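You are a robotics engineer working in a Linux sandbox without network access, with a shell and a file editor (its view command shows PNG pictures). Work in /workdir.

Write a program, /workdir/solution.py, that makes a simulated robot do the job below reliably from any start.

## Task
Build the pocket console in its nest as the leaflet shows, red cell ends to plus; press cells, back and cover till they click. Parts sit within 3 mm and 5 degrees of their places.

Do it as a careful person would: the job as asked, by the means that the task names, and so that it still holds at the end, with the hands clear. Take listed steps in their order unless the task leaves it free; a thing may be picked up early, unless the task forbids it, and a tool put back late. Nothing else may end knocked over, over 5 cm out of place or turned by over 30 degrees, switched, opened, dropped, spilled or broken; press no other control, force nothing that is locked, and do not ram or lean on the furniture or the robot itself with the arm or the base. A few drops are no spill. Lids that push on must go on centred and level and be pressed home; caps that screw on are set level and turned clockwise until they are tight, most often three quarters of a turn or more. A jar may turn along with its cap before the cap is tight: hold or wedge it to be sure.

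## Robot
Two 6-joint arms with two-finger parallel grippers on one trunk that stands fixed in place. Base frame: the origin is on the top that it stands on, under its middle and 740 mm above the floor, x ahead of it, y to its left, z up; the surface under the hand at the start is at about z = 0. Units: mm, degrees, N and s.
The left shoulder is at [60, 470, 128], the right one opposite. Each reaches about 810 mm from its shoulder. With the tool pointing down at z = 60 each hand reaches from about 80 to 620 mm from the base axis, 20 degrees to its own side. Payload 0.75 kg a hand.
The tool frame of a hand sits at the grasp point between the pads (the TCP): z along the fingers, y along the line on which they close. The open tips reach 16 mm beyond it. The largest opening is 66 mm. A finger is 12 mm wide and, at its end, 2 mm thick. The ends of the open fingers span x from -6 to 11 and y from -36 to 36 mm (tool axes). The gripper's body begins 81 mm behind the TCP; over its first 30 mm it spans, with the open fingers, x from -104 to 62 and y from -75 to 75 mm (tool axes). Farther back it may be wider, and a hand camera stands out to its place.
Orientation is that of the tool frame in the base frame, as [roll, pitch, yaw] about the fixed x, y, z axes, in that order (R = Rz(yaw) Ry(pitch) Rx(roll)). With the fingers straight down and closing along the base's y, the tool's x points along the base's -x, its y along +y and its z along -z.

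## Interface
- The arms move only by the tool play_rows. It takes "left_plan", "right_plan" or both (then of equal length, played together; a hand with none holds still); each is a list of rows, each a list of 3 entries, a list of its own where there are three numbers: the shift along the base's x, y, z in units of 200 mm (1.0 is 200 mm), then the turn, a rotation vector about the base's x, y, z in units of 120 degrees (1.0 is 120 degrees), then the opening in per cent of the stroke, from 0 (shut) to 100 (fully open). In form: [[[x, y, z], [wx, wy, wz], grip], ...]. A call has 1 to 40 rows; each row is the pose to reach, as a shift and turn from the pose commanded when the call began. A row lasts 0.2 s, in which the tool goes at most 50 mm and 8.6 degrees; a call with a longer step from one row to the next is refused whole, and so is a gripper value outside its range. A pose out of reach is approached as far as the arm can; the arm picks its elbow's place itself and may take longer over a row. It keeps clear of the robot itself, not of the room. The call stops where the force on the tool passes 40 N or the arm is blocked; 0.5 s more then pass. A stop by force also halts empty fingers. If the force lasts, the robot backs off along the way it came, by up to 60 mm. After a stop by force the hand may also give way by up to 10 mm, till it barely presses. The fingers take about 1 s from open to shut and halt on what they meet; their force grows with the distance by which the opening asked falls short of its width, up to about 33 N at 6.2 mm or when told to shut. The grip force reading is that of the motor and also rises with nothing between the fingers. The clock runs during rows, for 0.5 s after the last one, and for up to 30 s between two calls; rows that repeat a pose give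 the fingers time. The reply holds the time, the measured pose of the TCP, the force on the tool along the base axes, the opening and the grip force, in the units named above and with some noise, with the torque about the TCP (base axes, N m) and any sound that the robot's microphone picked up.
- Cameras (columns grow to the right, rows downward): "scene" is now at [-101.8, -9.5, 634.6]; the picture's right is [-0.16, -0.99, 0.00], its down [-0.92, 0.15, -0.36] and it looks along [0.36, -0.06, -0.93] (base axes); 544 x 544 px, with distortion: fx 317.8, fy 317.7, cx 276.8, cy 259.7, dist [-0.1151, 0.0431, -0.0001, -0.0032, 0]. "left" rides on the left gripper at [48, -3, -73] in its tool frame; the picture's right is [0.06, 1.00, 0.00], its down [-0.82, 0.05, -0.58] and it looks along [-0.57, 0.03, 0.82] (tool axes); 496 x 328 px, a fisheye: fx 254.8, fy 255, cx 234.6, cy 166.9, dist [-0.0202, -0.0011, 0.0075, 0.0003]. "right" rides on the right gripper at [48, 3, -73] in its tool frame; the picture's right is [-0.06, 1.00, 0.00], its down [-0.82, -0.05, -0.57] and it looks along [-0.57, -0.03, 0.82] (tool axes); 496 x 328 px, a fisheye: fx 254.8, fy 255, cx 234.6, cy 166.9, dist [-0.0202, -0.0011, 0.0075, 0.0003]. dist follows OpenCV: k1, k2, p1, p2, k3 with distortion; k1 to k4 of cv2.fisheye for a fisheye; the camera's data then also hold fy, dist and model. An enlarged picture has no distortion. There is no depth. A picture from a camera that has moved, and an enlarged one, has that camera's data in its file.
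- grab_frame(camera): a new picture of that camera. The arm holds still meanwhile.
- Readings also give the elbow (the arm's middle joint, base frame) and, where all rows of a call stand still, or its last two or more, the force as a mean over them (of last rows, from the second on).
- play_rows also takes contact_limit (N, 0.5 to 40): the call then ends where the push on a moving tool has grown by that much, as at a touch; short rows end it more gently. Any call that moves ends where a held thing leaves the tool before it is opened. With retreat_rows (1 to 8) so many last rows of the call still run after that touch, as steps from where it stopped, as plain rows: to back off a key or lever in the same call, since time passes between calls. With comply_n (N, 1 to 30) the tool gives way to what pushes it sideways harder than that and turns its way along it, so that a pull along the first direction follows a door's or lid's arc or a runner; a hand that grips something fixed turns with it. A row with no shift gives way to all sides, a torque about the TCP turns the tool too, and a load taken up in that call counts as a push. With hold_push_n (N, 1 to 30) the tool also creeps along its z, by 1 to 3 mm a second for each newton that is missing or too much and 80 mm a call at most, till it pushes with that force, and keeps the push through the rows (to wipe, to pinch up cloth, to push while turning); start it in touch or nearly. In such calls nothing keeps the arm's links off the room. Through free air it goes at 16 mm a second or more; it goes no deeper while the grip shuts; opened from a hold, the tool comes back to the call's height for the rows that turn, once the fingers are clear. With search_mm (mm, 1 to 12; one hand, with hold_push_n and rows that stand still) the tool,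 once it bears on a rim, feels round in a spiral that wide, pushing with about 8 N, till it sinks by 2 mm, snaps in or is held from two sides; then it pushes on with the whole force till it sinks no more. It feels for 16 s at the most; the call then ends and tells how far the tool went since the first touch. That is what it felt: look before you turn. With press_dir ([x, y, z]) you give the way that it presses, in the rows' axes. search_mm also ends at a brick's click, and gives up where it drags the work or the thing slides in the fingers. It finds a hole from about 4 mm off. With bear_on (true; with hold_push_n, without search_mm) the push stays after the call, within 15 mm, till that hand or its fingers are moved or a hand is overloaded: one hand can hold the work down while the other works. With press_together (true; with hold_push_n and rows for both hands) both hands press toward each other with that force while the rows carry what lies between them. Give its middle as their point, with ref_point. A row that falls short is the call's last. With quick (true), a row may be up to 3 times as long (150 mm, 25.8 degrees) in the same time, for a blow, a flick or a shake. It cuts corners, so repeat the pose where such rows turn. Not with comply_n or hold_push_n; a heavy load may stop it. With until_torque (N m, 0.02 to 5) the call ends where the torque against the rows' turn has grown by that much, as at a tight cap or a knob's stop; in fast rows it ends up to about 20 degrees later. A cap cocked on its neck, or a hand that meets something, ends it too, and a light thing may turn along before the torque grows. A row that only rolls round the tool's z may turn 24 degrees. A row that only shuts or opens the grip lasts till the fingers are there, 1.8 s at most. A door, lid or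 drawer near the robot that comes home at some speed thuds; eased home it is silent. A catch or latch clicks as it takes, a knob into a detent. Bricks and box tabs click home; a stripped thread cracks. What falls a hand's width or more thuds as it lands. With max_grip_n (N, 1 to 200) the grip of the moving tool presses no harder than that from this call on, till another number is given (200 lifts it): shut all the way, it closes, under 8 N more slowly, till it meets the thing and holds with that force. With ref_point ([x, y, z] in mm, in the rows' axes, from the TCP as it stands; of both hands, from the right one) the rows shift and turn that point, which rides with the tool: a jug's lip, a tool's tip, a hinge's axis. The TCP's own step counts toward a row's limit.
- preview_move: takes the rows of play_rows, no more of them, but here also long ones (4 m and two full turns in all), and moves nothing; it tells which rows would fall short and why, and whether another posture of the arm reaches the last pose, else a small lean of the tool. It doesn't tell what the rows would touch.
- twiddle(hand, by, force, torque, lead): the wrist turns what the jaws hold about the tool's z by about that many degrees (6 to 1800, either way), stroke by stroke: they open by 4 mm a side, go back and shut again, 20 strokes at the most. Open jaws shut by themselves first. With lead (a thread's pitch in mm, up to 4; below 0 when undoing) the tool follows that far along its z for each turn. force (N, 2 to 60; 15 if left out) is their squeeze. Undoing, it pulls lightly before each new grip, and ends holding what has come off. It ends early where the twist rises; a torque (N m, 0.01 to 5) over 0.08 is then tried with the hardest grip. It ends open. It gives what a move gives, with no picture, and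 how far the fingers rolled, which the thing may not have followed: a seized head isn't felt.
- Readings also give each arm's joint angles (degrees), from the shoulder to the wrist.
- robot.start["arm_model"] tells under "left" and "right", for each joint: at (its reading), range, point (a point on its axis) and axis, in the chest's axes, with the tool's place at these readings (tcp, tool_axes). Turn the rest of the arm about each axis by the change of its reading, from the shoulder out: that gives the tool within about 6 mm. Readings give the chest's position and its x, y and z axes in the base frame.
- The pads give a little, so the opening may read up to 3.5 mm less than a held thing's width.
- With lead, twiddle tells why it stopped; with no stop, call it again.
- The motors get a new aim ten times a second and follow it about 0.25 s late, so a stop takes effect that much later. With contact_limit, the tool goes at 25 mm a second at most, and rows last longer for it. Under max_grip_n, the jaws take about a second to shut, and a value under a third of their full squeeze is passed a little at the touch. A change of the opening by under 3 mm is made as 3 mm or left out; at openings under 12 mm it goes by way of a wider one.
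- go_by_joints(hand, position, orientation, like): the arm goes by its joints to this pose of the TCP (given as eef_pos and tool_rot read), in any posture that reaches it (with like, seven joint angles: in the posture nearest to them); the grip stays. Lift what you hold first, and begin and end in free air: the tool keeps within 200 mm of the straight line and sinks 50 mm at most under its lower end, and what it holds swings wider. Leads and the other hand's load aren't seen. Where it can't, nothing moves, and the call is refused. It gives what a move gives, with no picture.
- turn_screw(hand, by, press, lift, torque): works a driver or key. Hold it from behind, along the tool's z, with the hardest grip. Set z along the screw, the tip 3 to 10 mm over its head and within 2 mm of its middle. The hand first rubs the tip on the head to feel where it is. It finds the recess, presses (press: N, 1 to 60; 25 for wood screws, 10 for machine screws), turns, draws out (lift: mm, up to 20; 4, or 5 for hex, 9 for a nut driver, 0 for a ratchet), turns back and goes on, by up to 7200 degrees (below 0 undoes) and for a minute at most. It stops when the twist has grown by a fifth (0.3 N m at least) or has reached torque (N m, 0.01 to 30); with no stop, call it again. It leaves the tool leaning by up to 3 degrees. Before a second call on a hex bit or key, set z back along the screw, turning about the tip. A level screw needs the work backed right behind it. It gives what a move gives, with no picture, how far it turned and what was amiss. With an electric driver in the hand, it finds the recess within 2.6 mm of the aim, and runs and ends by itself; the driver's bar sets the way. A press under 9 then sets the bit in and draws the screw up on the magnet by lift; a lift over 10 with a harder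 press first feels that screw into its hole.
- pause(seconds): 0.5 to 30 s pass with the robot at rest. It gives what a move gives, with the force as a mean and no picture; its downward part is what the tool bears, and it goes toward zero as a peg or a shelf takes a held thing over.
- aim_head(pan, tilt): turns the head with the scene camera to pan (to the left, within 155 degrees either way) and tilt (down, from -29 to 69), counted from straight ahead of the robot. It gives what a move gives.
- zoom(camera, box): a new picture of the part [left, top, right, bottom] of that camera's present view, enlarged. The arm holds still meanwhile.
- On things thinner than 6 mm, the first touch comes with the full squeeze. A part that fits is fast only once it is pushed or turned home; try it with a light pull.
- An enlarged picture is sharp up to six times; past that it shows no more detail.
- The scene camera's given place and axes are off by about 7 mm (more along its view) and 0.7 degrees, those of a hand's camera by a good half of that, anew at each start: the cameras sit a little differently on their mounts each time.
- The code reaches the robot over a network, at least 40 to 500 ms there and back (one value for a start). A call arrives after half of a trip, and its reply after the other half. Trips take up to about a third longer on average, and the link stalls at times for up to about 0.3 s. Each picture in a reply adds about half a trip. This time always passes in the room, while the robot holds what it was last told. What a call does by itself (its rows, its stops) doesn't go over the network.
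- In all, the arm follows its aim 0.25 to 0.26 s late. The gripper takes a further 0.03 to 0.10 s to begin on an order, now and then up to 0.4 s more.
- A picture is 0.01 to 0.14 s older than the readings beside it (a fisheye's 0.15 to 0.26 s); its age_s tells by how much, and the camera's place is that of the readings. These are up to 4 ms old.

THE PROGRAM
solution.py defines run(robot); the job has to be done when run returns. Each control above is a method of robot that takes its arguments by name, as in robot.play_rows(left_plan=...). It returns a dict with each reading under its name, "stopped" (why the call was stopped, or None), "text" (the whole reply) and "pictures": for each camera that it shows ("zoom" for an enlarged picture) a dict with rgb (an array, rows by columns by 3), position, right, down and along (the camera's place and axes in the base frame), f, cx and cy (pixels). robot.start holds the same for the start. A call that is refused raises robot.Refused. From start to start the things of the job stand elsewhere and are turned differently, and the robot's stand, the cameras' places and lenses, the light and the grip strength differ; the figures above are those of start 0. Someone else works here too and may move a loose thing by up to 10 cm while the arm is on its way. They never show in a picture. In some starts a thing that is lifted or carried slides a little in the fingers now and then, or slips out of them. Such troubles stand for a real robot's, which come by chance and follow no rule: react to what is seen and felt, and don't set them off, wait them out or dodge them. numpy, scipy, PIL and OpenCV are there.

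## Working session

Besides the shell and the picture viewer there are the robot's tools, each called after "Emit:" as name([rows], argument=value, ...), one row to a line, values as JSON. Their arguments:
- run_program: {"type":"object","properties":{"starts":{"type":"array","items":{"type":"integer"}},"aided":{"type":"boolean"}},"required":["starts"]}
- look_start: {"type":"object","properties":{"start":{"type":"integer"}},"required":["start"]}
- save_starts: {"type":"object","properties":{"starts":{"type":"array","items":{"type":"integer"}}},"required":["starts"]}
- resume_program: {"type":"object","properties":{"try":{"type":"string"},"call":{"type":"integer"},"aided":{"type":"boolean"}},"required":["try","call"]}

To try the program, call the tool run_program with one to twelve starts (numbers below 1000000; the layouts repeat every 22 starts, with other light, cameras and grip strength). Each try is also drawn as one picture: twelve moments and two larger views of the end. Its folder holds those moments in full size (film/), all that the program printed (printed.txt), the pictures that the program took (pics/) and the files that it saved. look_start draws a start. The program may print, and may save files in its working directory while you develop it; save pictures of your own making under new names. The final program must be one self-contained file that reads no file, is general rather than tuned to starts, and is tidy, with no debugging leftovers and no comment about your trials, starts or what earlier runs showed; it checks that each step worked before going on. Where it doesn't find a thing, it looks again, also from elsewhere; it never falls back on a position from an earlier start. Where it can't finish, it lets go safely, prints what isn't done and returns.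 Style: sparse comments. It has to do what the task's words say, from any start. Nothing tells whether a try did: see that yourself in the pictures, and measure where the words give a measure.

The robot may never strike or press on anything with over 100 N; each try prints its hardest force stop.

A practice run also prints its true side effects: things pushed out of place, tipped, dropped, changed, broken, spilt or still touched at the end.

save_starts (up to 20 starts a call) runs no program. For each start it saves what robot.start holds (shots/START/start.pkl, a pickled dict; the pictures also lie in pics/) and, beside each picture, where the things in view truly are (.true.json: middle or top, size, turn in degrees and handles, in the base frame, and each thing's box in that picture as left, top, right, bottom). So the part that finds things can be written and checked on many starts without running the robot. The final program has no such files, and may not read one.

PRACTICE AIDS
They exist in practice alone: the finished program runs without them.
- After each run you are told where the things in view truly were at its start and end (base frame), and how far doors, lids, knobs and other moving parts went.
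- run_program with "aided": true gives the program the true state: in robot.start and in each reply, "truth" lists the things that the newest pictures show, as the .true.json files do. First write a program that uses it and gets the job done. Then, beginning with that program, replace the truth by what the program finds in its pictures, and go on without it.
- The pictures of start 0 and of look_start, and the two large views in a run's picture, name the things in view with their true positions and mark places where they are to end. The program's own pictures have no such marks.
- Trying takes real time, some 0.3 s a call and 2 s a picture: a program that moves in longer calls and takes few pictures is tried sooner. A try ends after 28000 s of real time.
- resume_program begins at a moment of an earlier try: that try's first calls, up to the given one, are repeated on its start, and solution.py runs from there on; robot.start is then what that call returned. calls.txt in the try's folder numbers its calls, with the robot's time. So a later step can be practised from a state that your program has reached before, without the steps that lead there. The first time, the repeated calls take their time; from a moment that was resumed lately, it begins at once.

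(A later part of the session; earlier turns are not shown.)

```bash
cd /workdir && cat src/a_geom.py src/b_kin.py src/c_cam.py
```

```text
from functools import lru_cache

import cv2
import numpy as np
from scipy import ndimage
from scipy.linalg import block_diag
from scipy.spatial.distance import cdist
from scipy.spatial.transform import Rotation


# ---------------------------------------------------------------- geometry

def rot(vector_deg):
    return cv2.Rodrigues(np.radians(np.asarray(vector_deg, float)))[0]


def rotvec(R):
    return np.degrees(Rotation.from_matrix(R[:3, :3]).as_rotvec())


def pose(p=(0, 0, 0), R=None):
    T = np.eye(4)
    T[:3, 3] = p
    if R is not None:
        T[:3, :3] = R
    return T


def turn(x=0.0, y=0.0, z=0.0):
    return pose(R=rot([x, y, z]))


def shift(x=0.0, y=0.0, z=0.0):
    return pose([x, y, z])


def inv(T):
    return pose(-T[:3, :3].T @ T[:3, 3], T[:3, :3].T)


def apply(T, points):
    return np.asarray(points, float) @ T[:3, :3].T + T[:3, 3]


def unit(v):
    v = np.asarray(v, float)
    return v / np.maximum(np.linalg.norm(v, axis=-1, keepdims=True), 1e-12)


def wrap(angle, period=360.0):
    return (angle + period / 2) % period - period / 2


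def heading(T):
    return np.degrees(np.arctan2(T[1, 0] - T[0, 1], T[0, 0] + T[1, 1]))


def lean(T):
    return np.degrees(np.arccos(np.clip(T[2, 2], -1, 1)))


def between(a, b):
    axis = np.cross(a, b)
    return rot(unit(axis) * np.degrees(np.arctan2(np.linalg.norm(axis), np.dot(a, b))))


def blend(A, B, s):
    return pose(A[:3, 3] + s * (B[:3, 3] - A[:3, 3]), rot(s * rotvec(B[:3, :3] @ A[:3, :3].T)) @ A[:3, :3])


def gap(A, B):
    return np.concatenate([B[:3, 3] - A[:3, 3], rotvec(B[:3, :3] @ A[:3, :3].T)])


def nudge(T, d):
    return pose(T[:3, 3] + d[:3], rot(d[3:]) @ T[:3, :3])


DOWN = turn(y=180)


class Chain:
    """The six moving joints of one arm, in the base frame."""

    def __init__(self, model, chest):
        live = [i for i, (low, high) in enumerate(model["range"]) if high > low]
        self.live = live
        self.at = np.array(model["at"])[live]
        self.range = np.array(model["range"])[live]
        self.point = apply(chest, np.array(model["point"])[live])
        self.axis = unit(np.array(model["axis"])[live] @ chest[:3, :3].T)
        axes = Rotation.from_matrix(np.array(model["tool_axes"]).T).as_matrix()
        self.tool = chest @ pose(model["tcp"], axes)

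    def forward(self, q):
        T, points, axes = np.eye(4), [], []
        for point, axis, angle in zip(self.point, self.axis, q - self.at):
            points.append(apply(T, point))
            axes.append(T[:3, :3] @ axis)
            R = rot(axis * angle)
            T = T @ pose(point - R @ point, R)
        T = T @ self.tool
        axes = np.array(axes)
        jacobian = np.vstack([np.radians(np.cross(axes, T[:3, 3] - points)).T, axes.T])
        return T, jacobian

    def fk(self, q):
        return self.forward(q)[0]

    def ik(self, T, q):
        q = np.array(q, float)
        for _ in range(60):
            now, jacobian = self.forward(q)
            step = np.linalg.lstsq(jacobian, gap(now, T), rcond=1e-5)[0]
            size = np.abs(step).max()
            q += step * min(1.0, 15.0 / max(size, 1e-9))
            if size < 1e-4:
                break
        return q


# ---------------------------------------------------------------- pictures

class View:
    """A picture with its lens; T is the camera's pose in the frame that is worked in."""

    def __init__(self, data):
        self.rgb = np.asarray(data["rgb"])
        self.f = np.array([data["f"], data.get("fy", data["f"])], float)
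        self.c = np.array([data["cx"], data["cy"]], float)
        self.k = np.asarray(data["dist"], float) if "dist" in data else None
        self.fisheye = data.get("model") == "fisheye"
        u, _, v = np.linalg.svd(np.array([data["right"], data["down"], data["along"]], float).T)
        self.T = pose(data["position"], u @ v)
        self.size = np.array(self.rgb.shape[1::-1])

    def pixel(self, local):
        xy = local[..., :2] / np.maximum(local[..., 2:], 1e-3)
        if self.k is not None:
            k, r2 = self.k, np.sum(xy ** 2, -1, keepdims=True) + 1e-12
            if self.fisheye:
                a = np.arctan(np.sqrt(r2))
                xy = xy / np.sqrt(r2) * a * (1 + k[0] * a ** 2 + k[1] * a ** 4 + k[2] * a ** 6 + k[3] * a ** 8)
            else:
                cross = 2 * xy[..., :1] * xy[..., 1:]
                xy = xy * (1 + k[0] * r2 + k[1] * r2 ** 2) + cross * k[[2, 3]] + (r2 + 2 * xy ** 2) * k[[3, 2]]
        return xy * self.f + self.c

    def project(self, points):
        return self.pixel(apply(inv(self.T), points))

    def rays(self, pixels):
        xy = (np.asarray(pixels, float) - self.c) / self.f
        if self.k is not None:
            flat = xy.reshape(-1, 1, 2)
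            undo = cv2.fisheye.undistortPoints if self.fisheye else cv2.undistortPoints
            xy = undo(flat, np.eye(3), self.k).reshape(xy.shape)
        return unit(np.concatenate([xy, np.ones_like(xy[..., :1])], -1)) @ self.T[:3, :3].T

    def on_level(self, pixels, z):
        d = self.rays(pixels)
        return self.T[:3, 3] + d * (z - self.T[2, 3]) / np.minimum(d[..., 2:], -1e-3)

    def inside(self, pixels, margin=0):
        return np.all((pixels >= margin) & (pixels <= self.size - 1 - margin), -1)
```

```bash
cd /workdir && cat src/d_shape.py src/d_tint.py
```

```text
# ---------------------------------------------------------------- solid models

class Solid:
    """A convex body between two outlines with equally many corners, less any holes."""

    def __init__(self, low, high, colour=None, holes=(), traced=True):
        self.low, self.high = np.array(low, float), np.array(high, float)
        self.colour, self.holes, self.traced = colour, list(holes), traced
        corners = np.vstack([self.low, self.high])
        self.middle = corners.mean(0)
        self.radius = np.linalg.norm(corners - self.middle, axis=1).max()
        low2, high2 = np.roll(self.low, -1, 0), np.roll(self.high, -1, 0)
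        caps = [np.cross(ring, np.roll(ring, -1, 0)).sum(0) for ring in (self.low, self.high)]
        normals = unit(np.vstack([np.cross(high2 - self.low, self.high - low2), caps]))
        on = np.vstack([(self.low + high2) / 2, self.low.mean(0), self.high.mean(0)])
        self.normals = normals * np.where(np.sum(normals * (on - self.middle), 1) < 0, -1, 1)[:, None]
        self.offsets = (corners @ self.normals.T).max(0)
        n = len(self.low)
        side = self.normals[:n]
        self.edges = np.concatenate([
            np.stack([self.high, high2, side, np.tile(self.normals[-1], (n, 1))], 1),
            np.stack([self.low, low2, side, np.tile(self.normals[-2], (n, 1))], 1),
            np.stack([self.low, self.high, side, np.roll(side, 1, 0)], 1)])
        if np.linalg.norm(self.high.mean(0) - self.low.mean(0)) < 0.15:
            self.edges = self.edges[:n]

    def moved(self, T):
        return Solid(apply(T, self.low), apply(T, self.high), self.colour,
                     [h.moved(T) for h in self.holes], self.traced)

    def span(self, origin, rays):
        slope = rays @ self.normals.T
        t = (self.offsets - self.normals @ origin) / np.where(np.abs(slope) < 1e-9, 1e-9, slope)
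        ins, outs = np.where(slope < -1e-9, t, -1e9), np.where(slope >= -1e-9, t, 1e9)
        return ins.max(1), outs.min(1), ins.argmax(1), outs.argmin(1)

    def hit(self, origin, rays):
        t, end, face, _ = self.span(origin, rays)
        normal = self.normals[face]
        spans = [(h, *h.span(origin, rays)) for h in self.holes]
        for hole, a, b, _, out in spans * min(len(spans), 2):
            through = (a <= t + 1e-2) & (b > t) & (b > a)
            t = np.where(through, b, t)
            normal[through] = -hole.normals[out[through]]
        return np.where((t < end - 2e-2) & (t > 0), t, np.inf), normal

    def depth(self, points):
        """How far points lie inside (negative: at least that far outside)."""
        d = (self.offsets - points @ self.normals.T).min(-1)
        for hole in self.holes:
            d = np.minimum(d, -hole.depth(points))
        return d


def prism(outline, z0, z1, colour=None, top=None, **more):
    outline = np.asarray(outline, float)
    top = outline if top is None else np.asarray(top, float)
    return Solid(np.c_[outline, np.full(len(outline), z0)], np.c_[top, np.full(len(top), z1)], colour, **more)


def block(x0, x1, y0, y1, z0, z1, colour=None, **more):
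    return prism([(x0, y0), (x1, y0), (x1, y1), (x0, y1)], z0, z1, colour, **more)


def slab(x, y, dx, dy, z0, z1, colour=None, **more):
    return block(x - dx / 2, x + dx / 2, y - dy / 2, y + dy / 2, z0, z1, colour, **more)


def circle(x, y, r, n=32):
    a = (np.arange(n) + 0.5) * 2 * np.pi / n
    return np.c_[np.cos(a), np.sin(a)] * r * (1 + 3.3 / n ** 2) + (x, y)


def disc(x, y, r, z0, z1, colour=None, r1=None, **more):
    n = 32 if r > 4 else 20
    return prism(circle(x, y, r, n), z0, z1, colour, circle(x, y, r1 or r, n), **more)


class Shape:
    def __init__(self, solids):
        self.solids = solids
        self.middles = np.array([s.middle for s in solids])
        self.radii = np.array([s.radius for s in solids])
        traced = [(p, p is not s) for s in solids if s.traced for p in [s] + s.holes if p.traced]
        self.edges = np.concatenate([p.edges for p, _ in traced]) if traced else np.zeros((0, 4, 3))
        self.hollow = np.concatenate([np.full(len(p.edges), h) for p, h in traced] + [np.zeros(0, bool)])
        self.corners = np.vstack([np.vstack([s.low, s.high]) for s in solids])
        self.middle = (self.corners.min(0) + self.corners.max(0)) / 2
        self.size = np.linalg.norm(self.corners - self.middle, axis=1).max()

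    def clearance(self, points, within):
        """The least distance of the points from the shape, negative inside, and within at the most."""
        points = points[np.linalg.norm(points - self.middle, axis=1) < self.size + within]
        near = cdist(self.middles, points) < self.radii[:, None] + within
        return min([within] + [-self.solids[k].depth(points[near[k]]).max() for k in np.flatnonzero(near.any(1))])


def cast(bodies, origin, rays):
    """Distance, shaded colour and body number of what each ray meets; bodies are (shape, pose)."""
    distance, colour, owner = np.full(len(rays), np.inf), np.full((len(rays), 3), np.nan), np.full(len(rays), -1)
    for number, (shape, T) in enumerate(bodies):
        o, d = apply(inv(T), origin), rays @ T[:3, :3]
        to = shape.middle - o
        passing = np.flatnonzero(to @ to - (d @ to) ** 2 < shape.size ** 2)
        to = shape.middles - o
        near = np.sum(to ** 2, 1) - (d[passing] @ to.T) ** 2 < shape.radii ** 2
        for k in np.flatnonzero(near.any(0)):
            solid, which = shape.solids[k], passing[near[:, k]]
            t, normal = solid.hit(o, d[which])
            first = t < distance[which]
            which = which[first]
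            distance[which], owner[which] = t[first], number
            light = 0.62 + 0.38 * (normal[first] @ T[2, :3])
            colour[which] = np.nan if solid.colour is None else np.outer(light, solid.colour)
    return distance, colour, owner


# ---------------------------------------------------------------- fitting models to edges

class Trace:
    """Points on a model's edges that a view should show, with the colour step expected across each."""

    def __init__(self, view, shape, T, others=(), count=500):
        self.view = view
        eye = view.T[:3, 3]
        a, b, n1, n2 = shape.edges.transpose(1, 0, 2)
        toward = apply(inv(T), eye) - (a + b) / 2
        f1, f2 = np.sum(n1 * toward, 1) > 0, np.sum(n2 * toward, 1) > 0
        sharp = np.sum(n1 * n2, 1) < 0.85
        usable = np.where(sharp, f1 | f2 | shape.hollow, (f1 != f2) & ~shape.hollow)
        reach = np.linalg.norm(np.cross(b - a, unit(toward)), axis=1) / np.linalg.norm(toward, axis=1)
        ends = np.cumsum(reach * view.f[0] * usable)
        at = np.arange(1.0, ends[-1], max(2.5, ends[-1] / 12000))
        edge = np.searchsorted(ends, at)
        part = (ends[edge] - at) / (ends - np.r_[0, ends[:-1]])[edge]
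        points = a[edge] + (b - a)[edge] * part[:, None]
        local = apply(inv(view.T) @ T, points)
        keep = np.flatnonzero(view.inside(view.pixel(local), 4) & (local[:, 2] > 15))
        if len(keep) > 2 * count:
            keep = keep[np.linspace(0, len(keep) - 1, 2 * count).astype(int)]
        self.edge, self.part, self.points = edge[keep], part[keep], points[keep]
        self.tangents = unit(b - a)[self.edge]
        self.step, self.weight = np.zeros((len(keep), 3)), np.ones(len(keep))
        if not len(keep):
            return
        px, normal = self.place(T)
        world = apply(T, self.points)
        rays = np.vstack([unit(world - eye), view.rays(px + 1.2 * normal), view.rays(px - 1.2 * normal)])
        distance, colour, owner = cast([(shape, T), *others], eye, rays)
        distance, colour, owner = distance.reshape(3, -1), colour.reshape(3, -1, 3), owner.reshape(3, -1)
        own = np.linalg.norm(world - eye, axis=1)
        step = colour[1] - colour[2]
        size = np.linalg.norm(step, axis=1)
        drop = np.abs(np.minimum(distance[1], 1e4) - np.minimum(distance[2], 1e4)) > 1.5 + 6 * own / view.f[0]
        touches = (np.abs(distance[1:] - own) < 0.6 + 5 * own / view.f[0]) & (owner[1:] == 0)
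        covered = ((distance[1:] < own - 1.0) & (owner[1:] > 0)).any(0)
        plain = size < 12
        self.step = np.nan_to_num(unit(step)) * ~plain[:, None]
        self.weight = np.where(plain, 0.4, np.clip(np.nan_to_num(size, nan=70) / 70, 0.5, 1.0))
        self.select((distance[0] > own - 0.35) & touches.any(0) & ~covered & (~plain | drop))

    def select(self, keep):
        for name in ("edge", "part", "points", "tangents", "step", "weight"):
            setattr(self, name, getattr(self, name)[keep])

    def place(self, T):
        M = inv(self.view.T) @ T
        px = self.view.pixel(apply(M, self.points))
        along = unit(self.view.pixel(apply(M, self.points + 0.1 * self.tangents)) - px)
        return px, np.c_[-along[:, 1], along[:, 0]]

    def response(self, px, normal, offsets):
        """The strength of the expected edge at offsets (points, n, 2) from each point."""
        at = (px[:, None] + offsets).astype(np.float32)
        gx, gy = (cv2.remap(g, at, None, cv2.INTER_LINEAR) for g in gradients(self.view))
        g = gx * normal[:, None, :1] + gy * normal[:, None, 1:]
        size = np.linalg.norm(g, axis=2)
        aligned = size / (np.sqrt(np.sum(gx ** 2 + gy ** 2, 2)) + 0.3)
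        signed = np.einsum("pnc,pc->pn", g, self.step)
        signed = np.maximum(signed, 0) ** 2 / (size + 1e-6)
        return np.where(self.step.any(1)[:, None], signed, 0.7 * size) * aligned ** 2

    def match(self, T, reach):
        """Finds the edge across each point, within reach pixels."""
        px, normal = self.place(T)
        s = np.arange(-np.ceil(reach) - 1, np.ceil(reach) + 1.5)
        r = self.response(px, normal, s[None, :, None] * normal[:, None])
        peak = (r[:, 1:-1] >= r[:, :-2]) & (r[:, 1:-1] > r[:, 2:])
        k = 1 + np.argmax(peak * np.sqrt(r[:, 1:-1]) * np.exp(-0.7 * (s[1:-1] / reach) ** 2), 1)
        i = np.arange(len(k))
        before, here, after = r[i, k - 1], r[i, k], r[i, k + 1]
        off = s[k] + np.clip(0.5 * (after - before) / np.maximum(2 * here - before - after, 1e-6), -0.5, 0.5)
        self.normal, self.found = normal, px + off[:, None] * normal
        self.strength = np.clip((here - 0.8) / 2.0, 0, 1) * peak[i, k - 1]
        return off

    def misses(self, T):
        return np.sum((self.view.project(apply(T, self.points)) - self.found) * self.normal, 1)

    def slopes(self, T):
        px = self.view.project(apply(T, self.points) + 0.01 * np.eye(4, 3)[:, None])
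        return np.sum((px[:3] - px[3]) * self.normal, 2).T / 0.01


def gradients(view):
    if not hasattr(view, "gradients"):
        smooth = cv2.GaussianBlur(view.rgb.astype(np.float32), (0, 0), 0.9)
        view.gradients = [cv2.Sobel(smooth, -1, 1 - k, k) / 8 for k in (0, 1)]
    return view.gradients


def scale(view, point):
    """Pixels per millimetre at a point."""
    return view.f[0] / np.linalg.norm(point - view.T[:3, 3])


class Fit:
    """A pose with the share of the model's edges that agree, and the covariance about its centre."""

    def __init__(self, T, score=0.0, count=0, doubt=None, centre=None):
        self.T, self.score, self.count, self.doubt, self.centre = T, score, count, doubt, centre


def fit(views, shape, T, others=(), reach=2.0, spread=(5, 5, 5, 5, 5, 5), prior=None, axes=np.eye(3),
        centre=None, slack=0.03, count=400, rounds=12):
    """Moves a model onto the edges in the views.

    spread is how far (mm and degrees, along axes) it may be from prior, slack how far each view may be off.
    others are the bodies round it, or a function that gives them for a view.
    """
    prior = T if prior is None else prior
    middle = shape.middle if centre is None else np.asarray(centre, float)
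    around = others if callable(others) else lambda view: others
    to_middle, frame = shift(*middle), block_diag(axes, axes)
    stiffness = [frame @ np.diag(1.0 / np.square(spread)) @ frame.T]
    for view in views:
        sight = apply(T, middle) - view.T[:3, 3]
        stiffness.append(np.linalg.inv(slack ** 2 * np.eye(3) + np.outer(sight, sight) * (0.06 / shape.size) ** 2))
    stiffness, offsets = block_diag(*stiffness), np.zeros((len(views), 3))
    traces, traced_at = {}, None
    for number in range(rounds):
        moved = np.inf if traced_at is None else np.abs(gap(traced_at, T) * np.repeat([1, shape.size / 57], 3)).max()
        if moved > 0.8 or (number == 6 and moved > 0.2):
            traces = {k: Trace(v, shape, shift(*offsets[k]) @ T, around(v), count) for k, v in enumerate(views)}
            traces, traced_at = {k: t for k, t in traces.items() if len(t.points) > 5}, T
        if not traces:
            return Fit(T)
        rows = []
        for k, trace in traces.items():
            seen = shift(*offsets[k]) @ T
            span = max(reach * scale(trace.view, apply(T, trace.points.mean(0))), 2.5)
            trace.match(seen, span)
            J = np.zeros((len(trace.points), len(stiffness)))
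            J[:, 6 + 3 * k:9 + 3 * k] = J[:, :3] = trace.slopes(seen)
            J[:, 3:6] = np.radians(np.cross((trace.points - middle) @ T[:3, :3].T, J[:, :3]))
            weight = trace.weight * trace.strength * min(1.0, 150 / len(J)) / max(1.0, span / 5) ** 2
            rows.append((J, trace.misses(seen), weight, np.full(len(J), span)))
        J, miss, weight, span = (np.concatenate(column) for column in zip(*rows))
        off, d = np.r_[gap(prior @ to_middle, T @ to_middle), offsets.ravel()], np.zeros(len(stiffness))
        for soft in (1.0, 0.5, 0.3, 0.3):
            w = weight / (1 + ((miss + J @ d) / (soft * span)) ** 2) ** 2
            H = stiffness + J.T @ (J * w[:, None])
            d = -np.linalg.solve(H, stiffness @ off + J.T @ (w * miss))
        T, offsets = nudge(T @ to_middle, d[:6]) @ inv(to_middle), offsets + d[6:].reshape(-1, 3)
        if span.max() <= 2.5 and np.abs(d).max() < 0.03:
            break
        reach *= 0.6
    agree = total = 0.0
    for k, trace in traces.items():
        near = max(1.2, 0.18 * scale(trace.view, apply(T, middle)))
        close = np.abs(trace.match(shift(*offsets[k]) @ T, near + 1.3)) < near
        agree += np.sum(trace.weight * trace.strength * close)
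        total += trace.weight.sum()
    return Fit(T, agree / total, total, np.linalg.inv(H)[:6, :6], apply(T, middle))


def slide(view, shape, T, others=(), reach=15.0, turns=(0,), count=200):
    """Tries a model at shifts across the view, and turned about the upright; gives the best pose and its merit."""
    trace, best = Trace(view, shape, T, others, count), (T, 0.0)
    if len(trace.points) < 6:
        return best
    middle = apply(T, trace.points.mean(0))
    span = reach * scale(view, middle)
    grid = np.linspace(-span, span, 2 * int(np.clip(span / 2.0, 2, 14)) + 1)
    pitch = grid[1] - grid[0]
    offsets = np.stack(np.meshgrid(grid, grid), -1).reshape(1, -1, 2)
    coarse = View.__new__(View)
    coarse.__dict__ = dict(view.__dict__)
    if pitch > 2.2:
        smooth = cv2.GaussianBlur(view.rgb.astype(np.float32), (0, 0), 0.45 * pitch)
        coarse.gradients = [cv2.Sobel(smooth, -1, 1 - k, k) / 8 * pitch / 2 for k in (0, 1)]
    trace.view = coarse
    for angle in turns:
        turned = shift(*middle) @ turn(z=angle) @ shift(*-middle) @ T
        r = trace.response(*trace.place(turned), offsets)
        merit = trace.weight @ (r / (r + 5.0)) / trace.weight.sum()
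        k = np.argmax(merit)
        if merit[k] > best[1]:
            at = view.project(middle)
            eye, swing = view.T[:3, 3], between(*view.rays([at, at + offsets[0, k]]))
            best = shift(*(eye + swing @ (middle - eye) - middle)) @ turned, merit[k]
    return best


# ---------------------------------------------------------------- finding things by colour

def tint(rgb):
    """Two measures of hue and a lightly weighted one of brightness."""
    log = np.log(np.asarray(rgb, np.float32) + 8)
    return np.stack([log[..., 0] - log[..., 1], log[..., 2] - log[..., 1], 0.3 * log.mean(-1)], -1)


def lattice(middle, half, pitch):
    steps = [np.arange(-int(h / pitch), int(h / pitch) + 1) * pitch for h in half]
    return np.stack(np.meshgrid(*steps, [0.0], indexing="ij"), -1)[:, :, 0] + middle


class Sheet:
    """A view laid out on a level plane, and how much each spot differs from the bodies known to be there."""

    def __init__(self, view, bodies, middle, half, pitch):
        self.pitch, self.eye, self.points = pitch, view.T[:3, 3], lattice(middle, half, pitch)
        px = view.project(self.points)
        smooth = cv2.GaussianBlur(view.rgb, (0, 0), max(0.3, 0.35 * pitch * scale(view, middle)))
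        self.tint = tint(cv2.remap(smooth, px.astype(np.float32), None, cv2.INTER_LINEAR))
        self.rays = unit(self.points - self.eye)
        distance, colour, owner = cast(bodies, self.eye, self.rays.reshape(-1, 3))
        self.distance, owner = distance.reshape(px.shape[:2]), owner.reshape(px.shape[:2])
        known = tint(colour).reshape(self.tint.shape)
        seen = view.inside(px) & (self.rays @ view.T[:3, 2] > 0.3) & np.isfinite(known[..., 0])
        self.novelty = np.zeros(seen.shape, np.float32)
        if not seen.any():
            return
        self.tint -= np.median((self.tint - known)[seen], 0)
        for body in np.unique(owner[seen]):
            mine = seen & (owner == body)
            known[mine] += np.clip(np.median((self.tint - known)[mine], 0), -0.1, 0.1)
        step = max(1, round(1.2 / pitch))
        differences = [np.sum((self.tint - np.roll(known, (i * step, j * step), (0, 1))) ** 2, -1)
                       for i in (-1, 0, 1) for j in (-1, 0, 1)]
        least = np.nan_to_num(np.min(differences, 0)) * seen
        self.novelty = (least ** 2 / (least ** 2 + 0.13 ** 4)).astype(np.float32)

    def likeness(self, paint):
        width = 0.17 + 0.18 * np.linalg.norm(paint[:2] - tint(GREY)[:2])
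        return np.exp(-0.5 * np.sum((self.tint - paint) ** 2, -1) / width ** 2).astype(np.float32)

    def matches(self, bodies, yaws, count=3):
        """The best (merit, point, yaw) for a group of bodies, judged by its colours from above."""
        size = max(np.linalg.norm(apply(T, shape.corners)[:, :2], axis=1).max() for shape, T in bodies)
        rim = 3 + 0.1 * size
        points = lattice(np.zeros(3), (size + rim + self.pitch,) * 2, self.pitch)
        eye = np.array([0, 0, 5000.0])
        _, colour, owner = cast(bodies, eye, unit(points - eye).reshape(-1, 3))
        inside = (owner >= 0).reshape(points.shape[:2])
        paints = tint(np.where(np.isnan(colour), GREY, colour)).reshape(points.shape)
        ring = ~inside & (ndimage.distance_transform_edt(~inside) * self.pitch < rim)
        layers, left = [], inside.copy()
        while left.sum() > 0.04 * inside.sum():
            values, counts = np.unique(paints[left].round(1), axis=0, return_counts=True)
            paint = values[counts.argmax()]
            mask = left & (np.linalg.norm(paints - paint, axis=-1) < 0.15)
            left &= ~mask
            kernel = mask / inside.sum() - 0.6 * ring / ring.sum() * mask.sum() / inside.sum()
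            layers.append((self.novelty * self.likeness(paint), kernel.astype(np.float32)))
        maps = []
        for yaw in yaws:
            M = cv2.getRotationMatrix2D(((len(points) - 1) / 2,) * 2, float(yaw), 1.0)
            maps.append(sum(cv2.filter2D(layer, -1, cv2.warpAffine(kernel, M, kernel.shape), borderType=cv2.BORDER_CONSTANT)
                            for layer, kernel in layers))
        merit, best, found = np.max(maps, 0), np.argmax(maps, 0), []
        for _ in range(count):
            k = np.unravel_index(merit.argmax(), merit.shape)
            found.append((merit[k], self.points[k], yaws[best[k]]))
            merit[np.linalg.norm(self.points - self.points[k], axis=-1) < size] = -1
        return found
```

```bash
cd /workdir && cat src/e_models.py src/e_pose.py
```

```text
# ---------------------------------------------------------------- the kit
# Frames: x away from the robot, y to its left, z up, each part as it lies in the finished console.

MAT, TAN, PURPLE, STEEL, IVORY = (120, 165, 148), (205, 192, 168), (140, 95, 195), (170, 174, 184), (215, 212, 202)
ORANGE, TEAL, RED, GREEN = (225, 120, 52), (30, 140, 145), (205, 55, 55), (35, 115, 62)
WHITE, GREY, SLATE, DARK, BLACK = (215, 217, 222), (160, 163, 170), (92, 96, 110), (62, 62, 68), (46, 46, 50)
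SIGNS = (-1, 1)
FLOOR, WALL = 22.0, 31.75


def face_shape():
    cuts = [slab(0, 0, 33.2, 44.2, 19.9, FLOOR), disc(9, 42, 5.55, 19, FLOOR + 0.02), disc(1, 57, 5.55, 19, FLOOR + 0.02),
            slab(-3, -50, 21.9, 7.9, 19, FLOOR), slab(-3, -50, 7.9, 21.9, 19, FLOOR)]
    solids = [slab(0, 0, 58, 144, 20, FLOOR, PURPLE, holes=cuts),
              slab(0, 0, 33.2, 44.2, 19.1, 19.2, (160, 168, 162), traced=False),
              block(-29, -27.15, -72, 72, FLOOR, WALL, PURPLE), block(27.15, 29, -40.5, 40.5, FLOOR, WALL, PURPLE),
              disc(-16, 47, 10.2, FLOOR, 24.45, PURPLE, holes=[disc(-16, 47, 9.33, FLOOR, 24.45)])]
    solids += [disc(x, y, 7.37, FLOOR - 0.03, FLOOR + 0.04, paint, holes=[disc(x, y, 5.55, 20, 23, traced=False)])
               for x, y, paint in ((9, 42, (55, 165, 175)), (1, 57, ORANGE))]
    solids += [slab(-20.5 + 3 * i, 47, 1.2, 11.1, FLOOR - 0.03, FLOOR + 0.04, DARK) for i in range(4)]
    for x, y in ((19.5, 30), (-19.1, -32)):
        solids += [disc(x, y, 2.9, FLOOR, 32, PURPLE), disc(x, y, 1.5, 32, 35.2, PURPLE),
                   disc(x, y, 1.5, 35.2, 36.9, PURPLE, r1=0.45)]
    for b in SIGNS:
        solids += [block(-27.15, 29, b * 70.15, b * 72, FLOOR, WALL, PURPLE),
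                   block(27.15, 29, b * 63.5, b * 70.15, FLOOR, WALL, PURPLE),
                   block(21.8, 23, b * 42, b * 62, FLOOR, 25.5, PURPLE),
                   disc(17, b * 66, 2.15, FLOOR, 32, PURPLE), disc(-21, b * 65.7, 2.15, FLOOR, 32, PURPLE)]
        for a in SIGNS:
            solids += [block(a * 20.5, a * 21.7, b * 19.1, b * 25.5, FLOOR, 25.7, PURPLE),
                       block(a * 15, a * 20.5, b * 25.5, b * 26.7, FLOOR, 25.7, PURPLE),
                       block(a * 25.2, a * 26.9, b * 20, b * 28, FLOOR, 34.4, PURPLE),
                       block(a * 12, a * 20, b * 68.2, b * 69.9, FLOOR, 34.4, PURPLE)]
    return Shape(solids)


def nest_shape():
    clamps = [clamp for s in SIGNS for clamp in (block(s * 30.2, s * 37, -25.9, 25.9, 14.5, 24.3, IVORY),
                                                 block(-19.9, 19.9, s * 73, s * 80, 14.5, 24.3, IVORY))]
    return Shape([slab(0, 0, 94.1, 182.3, 0, 14.5, STEEL)] + clamps)


def tray_shape(x, y, stands):
    solids = [slab(0, 0, 2 * x, 2 * y, 0, 4, TAN), block(x - 3, x + 12, -42, 42, 0, 30, traced=False)]
    for s in SIGNS:
        solids += [block(s * x, s * (x - 2.65), -y, y, 4, 9.9, TAN),
                   block(2.65 - x, x - 2.65, s * y, s * (y - 2.65), 4, 9.9, TAN)]
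    return Shape(solids + stands)


def key_tray_shape():
    stands = [(54, -14, 21.7, 21.7), (-2, 56, 15.7, 15.7), (-2, 18, 10.6, 10.6), (-2, -14.4, 10.6, 10.6),
              (-50.6, 34, 9.8, 21.9), (-50.6, -30, 9.8, 21.9), (54, -60, 18, 18), (-2, -58, 10, 25.8)]
    return tray_shape(89.8, 94.8, [slab(*stand, 4, 10, TAN) for stand in stands]
                      + [slab(52, 46, 32, 42, 4, 10, TAN, traced=False)])


def board_tray_shape():
    cradles = [slab(x, y, 16, 5, 4, 12, TAN, traced=False) for x in (-56, -88) for y in (-61, -31)]
    return tray_shape(124.7, 94.8, cradles)


def speaker_shape():
    return Shape([disc(0, 0, 9, 0, 2.5), disc(0, 0, 9, 2.5, 4.5, r1=5.8), disc(0, 0, 5.7, 4.5, 8),
                  disc(0, 0, 4.1, 8, 8.1, DARK)])


def screen_shape():
    return Shape([slab(0, 0, 39.5, 49.5, 0.1, 7.15, (120, 115, 108)), slab(0, 0, 39.5, 49.5, 7.1, 7.2, WHITE, traced=False),
                  block(-19.75, -8.8, -13.1, 13.1, 7.2, 7.28, (220, 140, 70))])


def round_key_shape(paint):
    return Shape([disc(0, 0, 3.7, 0, 1, paint, r1=4.83), disc(0, 0, 4.83, 1, 5.2, paint),
                  disc(0, 0, 6.32, 5.2, 11, paint, holes=[disc(0, 0, 4.34, 7.5, 11)])])


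def cross_key_shape():
    return Shape([slab(0, 0, 20.8, 6.8, 0, 5.5, DARK), slab(0, 0, 6.8, 20.8, 0, 5.5, DARK),
                  disc(0, 0, 12.52, 5.5, 11, DARK, holes=[disc(0, 0, 9.55, 7.8, 11)])])


def shoulder_key_shape():
    return Shape([block(-1.2, 3.9, -10.6, 10.6, 0, 9.4, GREY), block(-3.85, -1.2, -12.9, 12.9, 0, 9.4, GREY)])


def oval_pad_shape():
    a = np.linspace(0, np.pi, 17)
    end = np.c_[7.35 * np.cos(a), 7.35 * np.sin(a) + 8.45]
    solids = [prism(np.vstack([end, -end]), 3.2, 6.25, WHITE)]
    for y in (-8.5, 8.5):
        solids += [disc(0, y, 2.16, 6.25, 6.45, DARK), disc(0, y, 3.5, 0, 3.2, WHITE, traced=False)]
    return Shape(solids)


def round_pad_shape():
    dots = [disc(x, y, 2.16, 6.3, 6.5, DARK) for x, y in ((7.5, 0), (0, 7.5), (-7.5, 0), (0, -7.5))]
    return Shape([disc(0, 0, 12.57, 3.5, 5.7, WHITE), disc(0, 0, 12.57, 5.7, 6.3, WHITE, r1=11.97),
                  disc(0, 0, 8.5, 0, 3.5, WHITE, traced=False)] + dots)


def board_shape():
    solids = [slab(0, 0, 48, 134, 0, 1.55, GREEN, holes=[disc(19.5, 30, 2, -1, 1.55), disc(-19.1, -32, 2, -1, 1.55)]),
              slab(4, -48, 14, 14, 1.55, 3.05, BLACK), slab(-4, 44, 15.9, 7.7, 1.55, 3.55, BLACK),
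              slab(-18.9, -48, 8.1, 9.3, 1.55, 5.2)] + [disc(x, 58, 3.15, 1.55, 8.1, (25, 35, 70)) for x in (-2, 10)]
    for x in (-13, 13):
        solids += [slab(x, 0, 11, 45.2, 1.55, 2.3, BLACK), block(x - 6.55, x + 6.55, -24.75, -22.55, 9.8, 10.7, RED)]
        for b in SIGNS:
            solids.append(block(x - 6.5, x + 6.5, b * 22.6, b * 24.7, 1.55, 10.6, BLACK))
            solids += [block(x + a * 5.6, x + a * 7.1, b * 13, b * 19, 1.55, 7.6, BLACK) for a in SIGNS]
    return Shape(solids)


def cell_shape():
    pieces = [disc(0, 0, 5, -21.2, -10.1, RED), disc(0, 0, 5, -10.1, 21.6, DARK), disc(0, 0, 1.8, -22.2, -21.2, traced=False)]
    return Shape([piece.moved(turn(x=-90)) for piece in pieces])


def back_shape():
    cuts = [slab(0, 0, 43, 52, 14.7, 16.6), slab(0, 0, 54.3, 140.3, -1, 14.8, traced=False)]
    return Shape([slab(0, 0, 57.8, 143.8, 0, 16.6, PURPLE, holes=cuts)])


def cover_shape():
    return Shape([slab(0, 0, 46.4, 56.2, 3.5, 7, SLATE), slab(0, 0, 42, 51, 0, 3.5, SLATE, traced=False)])


@lru_cache(maxsize=None)
def jaws(width):
    """Both fingers in the hand's frame, whose origin lies between their ends."""
    solids = []
    for s in SIGNS:
        def cut(x0, x1, y0, y1):
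            return [(x, s * (width / 2 + y)) for x, y in ((x0, y0), (x1, y0), (x1, y1), (x0, y1))]
        waist = cut(-19.3, 13.1, 3.95, 19.5)
        solids += [prism(waist, -40, 0, BLACK, cut(-5.04, 5.04, -0.13, 1.45)),
                   prism(cut(-27, 18, 6.2, 24), -62, -40, BLACK, waist, traced=False),
                   prism(cut(10, 27, 6, 24), -68, -54, BLACK, cut(10, 25, 5.5, 23), traced=False)]
    shape = Shape(solids)
    outer = shape.edges[:, :2, 2].max(1) > -39
    shape.edges, shape.hollow = shape.edges[outer], shape.hollow[outer]
    return shape


def skin(solid, pitch, part=1.0):
    """Points all over a solid's sides, from its high end over the given part of its length."""
    length, points = np.linalg.norm(solid.high - solid.low, axis=1).max() * part, []
    for s in np.linspace(0, part, 2 + int(length / pitch)):
        ring = solid.high + s * (solid.low - solid.high)
        for a, b in zip(ring, np.roll(ring, -1, 0)):
            points.append(np.linspace(a, b, 1 + int(np.linalg.norm(b - a) / pitch), endpoint=False))
    return np.vstack(points)


@lru_cache(maxsize=None)
def hand_points(width):
    """The fingers, with the strips that their ends sweep on the way in, and the bulk behind them."""
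    fingers = jaws(width).solids
    swept = [block(-5, 5, s * width / 2, s * (width / 2 + 0.1), -12, 0) for s in SIGNS]
    bulk = [block(-108, 58, -75, 75, -127, -96), block(-40, 40, -40, 40, -230, -127),
            slab(0, 0, 42, 42, -25, 0).moved(shift(44, 0, -88) @ turn(y=-35))]
    return (np.vstack([skin(f, 1.3, 0.3) for f in fingers[::3]] + [skin(s, 2.0) for s in swept]
                      + [skin(f, 5.0) for f in fingers]), np.vstack([skin(b, 18.0) for b in bulk]))


TABLE = Shape([block(-400, 900, -900, 900, -30, 0, MAT, traced=False)]), np.eye(4)
FEET = Shape([prism(circle(60, y, r, 8), z0, z1, traced=False) for y in (-470, 470)
              for r, z0, z1 in ((105, 0, 12.5), (65, 12.5, 80))] + [disc(0, 0, 48, 0, 40, traced=False)]), np.eye(4)
POST_AND_LEAFLET = Shape([disc(0, 0, 34, 40, 600), prism([(318, -330), (600, -330), (600, 330), (318, 330)], 0, 270,
                                                         top=[(390, -330), (600, -330), (600, 330), (390, 330)])]), np.eye(4)


# ---------------------------------------------------------------- how a loose part lies

def attitudes(part):
    """Rotations that cover the ways in which a part can come to rest."""
    found = []
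    for tilt in np.arange(0, 181, 15 if part.shape.size < 20 else 90):
        flat = tilt in (0, 180)
        if flat or tilt == 90 or part.axis == 2 or part.turns == 4:
            ways = [0] if flat else np.linspace(0, 360, int(20 * np.sin(np.radians(tilt))) + 1, endpoint=False)
            spins = [0] if part.axis == 2 else np.arange(0, 360 / part.turns, 15 if flat else 90)
            found += [turn(z=way) @ turn(y=tilt) @ turn(z=spin) for way in ways for spin in spins]
    return found


def meet(eyes, points, prior):
    """The place nearest to the lines from the eyes through the points."""
    across = [np.eye(3) - np.outer(unit(p - eye), unit(p - eye)) for eye, p in zip(eyes, points)]
    return np.linalg.solve(sum(across) + 0.003 * np.eye(3), sum(a @ eye for a, eye in zip(across, eyes)) + 0.003 * prior)


class Outline:
    """Where a view shows something new in a part's colours."""

    def __init__(self, view, part, point, bodies):
        size = part.shape.size
        self.shape, self.sheet = part.shape, Sheet(view, bodies, point, (2.1 * size,) * 2, size / 18)
        paints = {solid.colour or GREY for solid in part.shape.solids}
        self.mask = self.sheet.novelty * np.max([self.sheet.likeness(tint(paint)) for paint in paints], 0) ** 0.5

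    def overlap(self, T):
        """How well the part's outline at T covers it, at the best shift, and that shift."""
        sheet, size = self.sheet, self.mask.shape
        distance = cast([(self.shape, T)], sheet.eye, sheet.rays.reshape(-1, 3))[0].reshape(size)
        own = (distance < sheet.distance + 3).astype(np.float32)
        near = cv2.dilate(own, np.ones((9, 9), np.uint8))
        padded = np.pad(self.mask, 7)
        both, around = (cv2.matchTemplate(padded, kernel, cv2.TM_CCORR) for kernel in (own, near))
        share = both / (own.sum() + around - both + 1e-6)
        k = np.unravel_index(share.argmax(), share.shape)
        return share[k], np.r_[np.array(k) - 7, 0] * sheet.pitch


def recognise(views, part, point, around):
    """Finds a part's pose near a point, from views of several sides."""
    shape, ranked = part.shape, []
    outlines = [Outline(view, part, point, around(view)) for view in views]
    for R in attitudes(part):
        shares, shifts = zip(*(outline.overlap(shift(*point) @ R @ shift(*-shape.middle)) for outline in outlines))
        middle = meet([view.T[:3, 3] for view in views], point + np.array(shifts), point)
        ranked.append((np.mean(shares), shift(*middle) @ R @ shift(*-shape.middle)))
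    ranked.sort(key=lambda entry: -entry[0])
    tried, fits = [], []
    for share, T in ranked:
        if len(tried) == 6 or share < max(0.25, ranked[0][0] - 0.15):
            break
        if all(np.linalg.norm(gap(other, part.like(T, other))[3:]) > 22 for other in tried):
            tried.append(T)
            fits.append(fit(views, shape, T, around, 0.12 * shape.size, (3, 3, 3, 12, 12, 12), slack=0.25, count=150))
    return max(fits, key=lambda found: found.score, default=Fit(shift(*point)))
```

```bash
cd /workdir && cat src/f_arm.py
```

```text
# ---------------------------------------------------------------- the arms

class Trouble(Exception):
    """A step did not work out."""


class Lost(Trouble):
    """A part is not where it was thought to be."""


TIP = pose([3.7, 0, 15.3], rot([0, 0.4, 0]))


class Calibration:
    """Kalman filter for the errors of the arms and the head, and for where the fixtures stand."""

    def __init__(self):
        self.x, self.P, self.slots = np.zeros(0), np.zeros((0, 0)), {}

    def enter(self, key, value, spread):
        if key not in self.slots:
            self.slots[key] = slice(len(self.x), len(self.x) + len(value))
            self.x, self.P = np.r_[self.x, value], block_diag(self.P, np.eye(len(value)))
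        slot = self.slots[key]
        self.P[slot], self.P[:, slot] = 0, 0
        self.x[slot], self.P[slot, slot] = value, np.diag(np.square(spread))

    def of(self, key):
        return self.x[self.slots[key]]

    def miss(self, eye, fixture, seen, centre, x):
        """How far the fixture's place is from where the eye saw it, and how that changes with the estimate."""
        def at(x):
            return gap(eye.posed(x[self.slots[eye]]) @ seen @ centre, fixture.posed(x[self.slots[fixture]]) @ centre)

        r, J = at(x), np.zeros((6, len(x)))
        for k in np.r_[self.slots[eye], self.slots[fixture]]:
            J[:, k] = (at(x + 0.01 * (np.arange(len(x)) == k)) - r) / 0.01
        return r, J

    def doubt(self, eye, fixture):
        J = self.miss(eye, fixture, inv(eye.T) @ fixture.T, np.eye(4), self.x)[1]
        return np.sqrt(np.trace((J @ self.P @ J.T)[:3, :3]))

    def observe(self, eye, fixture, found):
        """Takes in a fit of a fixture, and gives its pose back as the eye now sees it."""
        seen, centre = inv(eye.T) @ found.T, shift(*apply(inv(found.T), found.centre))
        slot, x = self.slots[fixture], self.x
        self.P[slot, slot] += np.diag(np.square([0.15, 0.15, 0.02, 0.05]))
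        noise = 2 * found.doubt + np.diag(np.square([0.3, 0.3, 0.3, 0.12, 0.12, 0.12]))
        for _ in range(2):
            r, J = self.miss(eye, fixture, seen, centre, x)
            r = r + J @ (self.x - x)
            S = J @ self.P @ J.T + noise
            surprise = r @ np.linalg.solve(S, r)
            gain = self.P @ J.T @ np.linalg.inv(S + noise * max(0.0, surprise / 12 - 1))
            x = self.x - gain @ r
        self.x, self.P = x, self.P - gain @ J @ self.P
        return eye.T @ seen


class Eye:
    """Something that carries a camera."""

    def __init__(self, robot, name, calibration, picture):
        self.robot, self.name, self.calibration = robot, name, calibration
        self.lens, self.camera = View(picture), np.eye(4)

    @property
    def T(self):
        return self.posed(self.calibration.of(self))

    def picture(self, point=None, radius=0.0):
        """The whole picture, or an enlarged one of a ball round a point."""
        lens = self.lens
        lens.T = self.T @ self.camera
        if point is None:
            return self.placed(View(self.robot.grab_frame(camera=self.name)["pictures"][self.name]))
        half = np.clip(radius * scale(lens, point), lens.size[0] / 12, lens.size.min() / 2 - 1)
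        u, v = np.clip(lens.project(point), half, lens.size - half)
        box = [float(edge) for edge in (u - half, v - half, u + half, v + half)]
        return self.placed(View(self.robot.zoom(camera=self.name, box=box)["pictures"]["zoom"]))


class Head(Eye):
    def __init__(self, robot, calibration):
        robot.aim_head(pan=0, tilt=68)
        super().__init__(robot, "scene", calibration, robot.grab_frame(camera="scene")["pictures"]["scene"])
        self.mount = self.lens.T
        calibration.enter(self, np.zeros(6), [7, 7, 9, 0.7, 0.7, 0.7])

    def posed(self, errors):
        return nudge(self.mount, errors)

    def placed(self, view):
        view.T, view.own = self.T, []
        return view


class Arm(Eye):
    """Moves one hand in the calibrated frame, making up for each joint's sag and friction."""

    FRICTION = np.array([0.15, 0.75, 0.35, 0.08, 0.12, 0.12])
    STIFFNESS = np.array([130.0, 130.0, 227.0, 78.0, 100.0, 20.0])

    def __init__(self, robot, name, calibration):
        start = robot.start
        super().__init__(robot, name, calibration, start["pictures"][name])
        chest = pose(start["chest position"], Rotation.from_matrix(np.array(start["chest axes"]).T).as_matrix())
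        self.chain = Chain(start["arm_model"][name], chest)
        self.base = self.chain.point[1]
        calibration.enter(self, np.zeros(12), [0.8, 0.6, 0.4, 3, 3, 3, 0.4, 0.4, 0.6, 0.25, 0.25, 0.25])
        self.read(start)
        self.mount = inv(self.tool) @ self.lens.T
        self.camera = inv(TIP) @ self.mount
        self.command, self.opening, self.squeeze, self.load = self.tool, 66, 15.0, None
        self.sag, self.lost = np.array([0, 0.5, 0.3, 0, 0, 0]), True

    def read(self, reply):
        name = self.name
        self.tool = pose(reply[name + "_eef_pos"],
                         Rotation.from_euler("xyz", reply[name + "_tool_rot"], degrees=True).as_matrix())
        self.q = self.chain.ik(self.tool, np.array(reply[name + "_joint angles"])[self.chain.live])
        self.width, self.reply = reply[name + "_grip_width"], reply

    def placed(self, view):
        self.tool = view.T @ inv(self.mount)
        self.q = self.chain.ik(self.tool, self.q)
        view.T, view.own = self.T @ self.camera, [(jaws(round(2 * self.width) / 2), self.T)]
        return view

    def errors(self, errors=None):
        errors = self.calibration.of(self) if errors is None else errors
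        return errors[:6], TIP @ nudge(np.eye(4), errors[6:])

    def posed(self, errors=None, q=None):
        offsets, tip = self.errors(errors)
        return self.chain.fk((self.q if q is None else q) + offsets) @ tip

    def solve(self, T, near=None):
        """Joint readings that put the hand at T with the wrist unflipped, or None."""
        offsets, tip = self.errors()
        tool = T @ inv(tip)
        if near is None:
            out = tool[:3, 3] - 220 * tool[:3, 2] - self.base
            waist = self.chain.at[0] + self.chain.axis[0, 2] * wrap(np.degrees(
                np.arctan2(out[1], out[0]) - np.arctan2(*(self.chain.point[4] - self.base)[1::-1])))
            near = np.array([waist, 0.0, 110.0, 0.0, 70.0, 0.0])
            axis = self.chain.forward(near)[1][3:, 5]
            level = between(tool[:3, 2], self.chain.fk(near)[:3, 2]) @ tool[:3, :3]
            near[5] = rotvec(level @ self.chain.fk(near)[:3, :3].T) @ axis
        q = self.chain.ik(tool, near + offsets)
        if np.abs(gap(self.chain.fk(q), tool)).max() > 0.01:
            return None
        q = wrap(q - offsets)
        within = np.all((q > self.chain.range[:, 0] + 4) & (q < self.chain.range[:, 1] - 4))
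        return q if within and abs(q[3]) < 100 and q[4] > 18 else None

    def joints(self, T, near=None):
        q = self.solve(T, near)
        if q is None:
            raise Trouble(f"the {self.name} arm cannot reach {np.round(T[:3, 3])}")
        return q

    def route(self, poses, q=None):
        """Joint readings through the poses that keep the fingertips on straight lines."""
        path = [self.q if q is None else q]
        for T in poses:
            a = path[-1]
            b = self.joints(T, a if np.linalg.norm(gap(self.posed(q=a), T)[3:]) < 30 else None)
            A, B = (apply(self.chain.fk(end), TIP[:3, 3]) for end in (a, b))
            length = np.linalg.norm(B - A)
            steps = np.linspace(0, 1, 2 + int(max(length / 30, np.abs(b - a).max() / 7)))
            for s in np.r_[steps[1:-1], 0.15 * steps[-2] + 0.85]:
                q = a + s * (b - a)
                on_line = pose(A + s * (B - A), (self.chain.fk(q) @ TIP)[:3, :3])
                path.append(self.chain.ik(on_line @ inv(TIP), q))
            path.append(b)
        return path[1:]

    def batches(self, poses):
        """Cuts commanded poses into the rows of calls."""
        steps, start, last = [], self.command, self.command
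        for T in poses:
            d = gap(last, T)
            n = int(max(np.linalg.norm(d[:3]) / 48, np.linalg.norm(d[3:]) / 8.4)) + 1
            steps, last = steps + [blend(last, T, (i + 1) / n) for i in range(n)], T
        while steps:
            rows = []
            while steps and len(rows) < 40 and not (rows and np.linalg.norm(rows[-1][1]) > 1.37):
                last = steps.pop(0)
                d = gap(start, last)
                rows.append([(d[:3] / 200).tolist(), (d[3:] / 120).tolist(), self.opening / 0.66])
            start = last
            yield {self.name + "_plan": rows}, last

    def send(self, poses):
        for plan, self.command in self.batches(poses):
            self.read(self.robot.play_rows(max_grip_n=self.squeeze, **plan))
            if self.reply["stopped"]:
                self.command, self.lost = self.chain.fk(self.q - self.sag), True
                raise Trouble(f"the {self.name} arm was stopped: {self.reply['stopped']}")

    def can_go(self, path):
        """Asks the robot whether its own body is in the way."""
        plan = next(self.batches([self.chain.fk(q - self.sag) for q in path]))[0]
        return "fall short" not in self.robot.preview_move(**plan)["text"]

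    def regain(self):
        """Commands the present pose outright, in free air, so that the command is known again."""
        T = self.chain.fk(self.q - self.sag)
        like = np.zeros(7)
        like[self.chain.live] = self.q
        self.read(self.robot.go_by_joints(hand=self.name, position=T[:3, 3].tolist(), like=like.tolist(),
                                          orientation=Rotation.from_matrix(T[:3, :3]).as_euler("xyz", True).tolist()))
        self.command, self.lost = T, False

    def follow(self, path):
        """Goes along joint readings, leaning into each joint's friction on the way and easing off at the end."""
        aims, way, last = [], np.zeros(6), self.q
        for q in path:
            way = np.where(np.abs(q - last) > 0.012, np.sign(q - last), way)
            aims.append(q - self.sag + way * self.FRICTION)
            last = q
        self.send([self.chain.fk(aim) for aim in aims + aims[-1:] + [last - self.sag]])
        if np.abs(self.q - last).max() > 4:
            self.command, self.lost = self.chain.fk(self.q - self.sag), True
            raise Trouble(f"the {self.name} arm fell short")
        self.sag += 0.35 * (self.q - last)

    def move(self, *poses):
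        self.follow(self.route(poses))

    def slopes(self):
        """The fingertips' motion for each joint."""
        tool, J = self.chain.forward(self.q)
        J[:3] += np.radians(np.cross(J[3:].T, tool[:3, :3] @ TIP[:3, 3]).T)
        return J

    def commanded(self, step, stuck=0.4):
        """The shift to command for a small step, given that the shoulder lags."""
        J = self.slopes()
        return np.linalg.solve(np.eye(3) - stuck * np.outer(J[:3, 1], np.linalg.inv(J)[1, :3]), step)

    def align(self, T, tilt=1.0, yaw=0.5):
        """Turns the hand about its fingertips; the robot follows turns only to some tenths of a degree."""
        for _ in range(4):
            miss = gap(self.T, T)[3:]
            if np.linalg.norm(miss[:2]) < tilt and abs(miss[2]) < yaw:
                return
            miss[:2] *= 0.8 * (np.linalg.norm(miss[:2]) > tilt)
            self.send([nudge(self.command @ TIP, np.r_[0, 0, 0, miss]) @ inv(TIP)] * 2)

    def creep(self, T, within=(0.4, 0.7), pace=3.0, tries=16):
        """Feels its way to T by shifts alone, along the line to it; gives what is left."""
        start, lead = self.T[:3, 3], np.zeros(3)
        way = unit(T[:3, 3] - start)
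        for _ in range(tries):
            left = gap(self.T, T)[:3]
            if np.linalg.norm(left[:2]) < within[0] and abs(left[2]) < within[1]:
                break
            miss = np.clip(left - way * max(0.0, left @ way - pace), -4, 4)
            step = self.commanded(1.4 * miss - lead)
            step[2], lead = max(step[2], min(left[2], 0) - 0.7), 0.7 * miss
            self.send([shift(*step) @ self.command] * 2)
        return gap(self.T, T)[:3]

    def sink(self, T, pace=1.3):
        """Goes straight down to T, or until something bears the hand; gives the height that is left."""
        heights, lead = [self.T[2, 3] - T[2, 3]], np.zeros(3)
        while heights[-1] > 0.25 and (len(heights) < 4 or heights[-4] - heights[-1] > 0.6):
            miss = np.clip(gap(self.T, T)[:3], -1, 1) * [1, 1, 0]
            step = self.commanded(1.2 * miss - lead - [0, 0, min(pace, heights[-1] + 0.4)])
            self.send([shift(*step) @ self.command] * 2)
            heights, lead = heights + [self.T[2, 3] - T[2, 3]], 0.7 * miss
        return heights[-1]

    def stir(self, radius, sink, turns=4, twist=0.0):
        """Sinks while circling ever wider, so that a part on a rim finds its seat."""
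        poses, n = [], 8 * turns
        for k in range(1, n + 1):
            size, angle = min(1.0, 0.4 + k / n, (n - k) / 4), k * np.pi / 4
            step = self.commanded(radius * size * np.array([np.cos(angle), np.sin(angle), 0])) - [0, 0, sink * k / n]
            poses.append(nudge(self.command @ TIP, np.r_[step, 0, 0, twist * size * np.sin(0.6 * angle)]) @ inv(TIP))
        self.send(poses)

    def push(self, force):
        """Winds the joints up so that the fingertips press straight down with so many newtons more."""
        wind = np.degrees(np.degrees(self.slopes()[2]) / -1000 * force / self.STIFFNESS)
        aim, n = self.chain.ik(self.command, self.q), 2 + int(abs(force) / 4)
        self.send([self.chain.fk(aim + wind * (k + 1) / n) for k in range(n)])

    def set_opening(self, width):
        width = int(np.clip(round(width), 0, 66))
        if width != self.opening:
            self.opening = width
            self.send([self.command] * 3)

    def find_fingers(self):
        """Measures how the camera sits on the hand."""
        views = []
        for width in (66, 24):
            self.set_opening(width)
            tips = [apply(self.T, [0, y, -4]) for y in ((-33, 33) if width > 30 else (0,))]
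            views.append([self.picture(tip, 24) for tip in tips])
            for view in views[-1]:
                view.T = self.camera
        starts = [shift(x, y, z) for x, y, z in ((0, 0, 0), (4, 4, 0), (4, -4, 0), (-4, 4, 0), (-4, -4, 0))]
        spread = (5, 5, 5, 0.4, 0.4, 0.4)
        rough = max((fit(views[0], jaws(66), T, reach=4, spread=spread, prior=np.eye(4), count=150) for T in starts),
                    key=lambda found: found.score)
        fits = [fit(group, jaws(width), rough.T, reach=1, spread=spread, prior=np.eye(4), centre=np.zeros(3))
                for group, width in zip(views, (66, 24))]
        if min(found.score for found in fits) < 0.6:
            raise Trouble(f"the {self.name} fingers were not made out")
        weights = [np.linalg.inv(found.doubt) for found in fits]
        mean = np.linalg.solve(sum(weights), sum(w @ gap(np.eye(4), found.T) for w, found in zip(weights, fits)))
        self.camera = inv(nudge(np.eye(4), mean)) @ self.camera
        self.set_opening(66)
```

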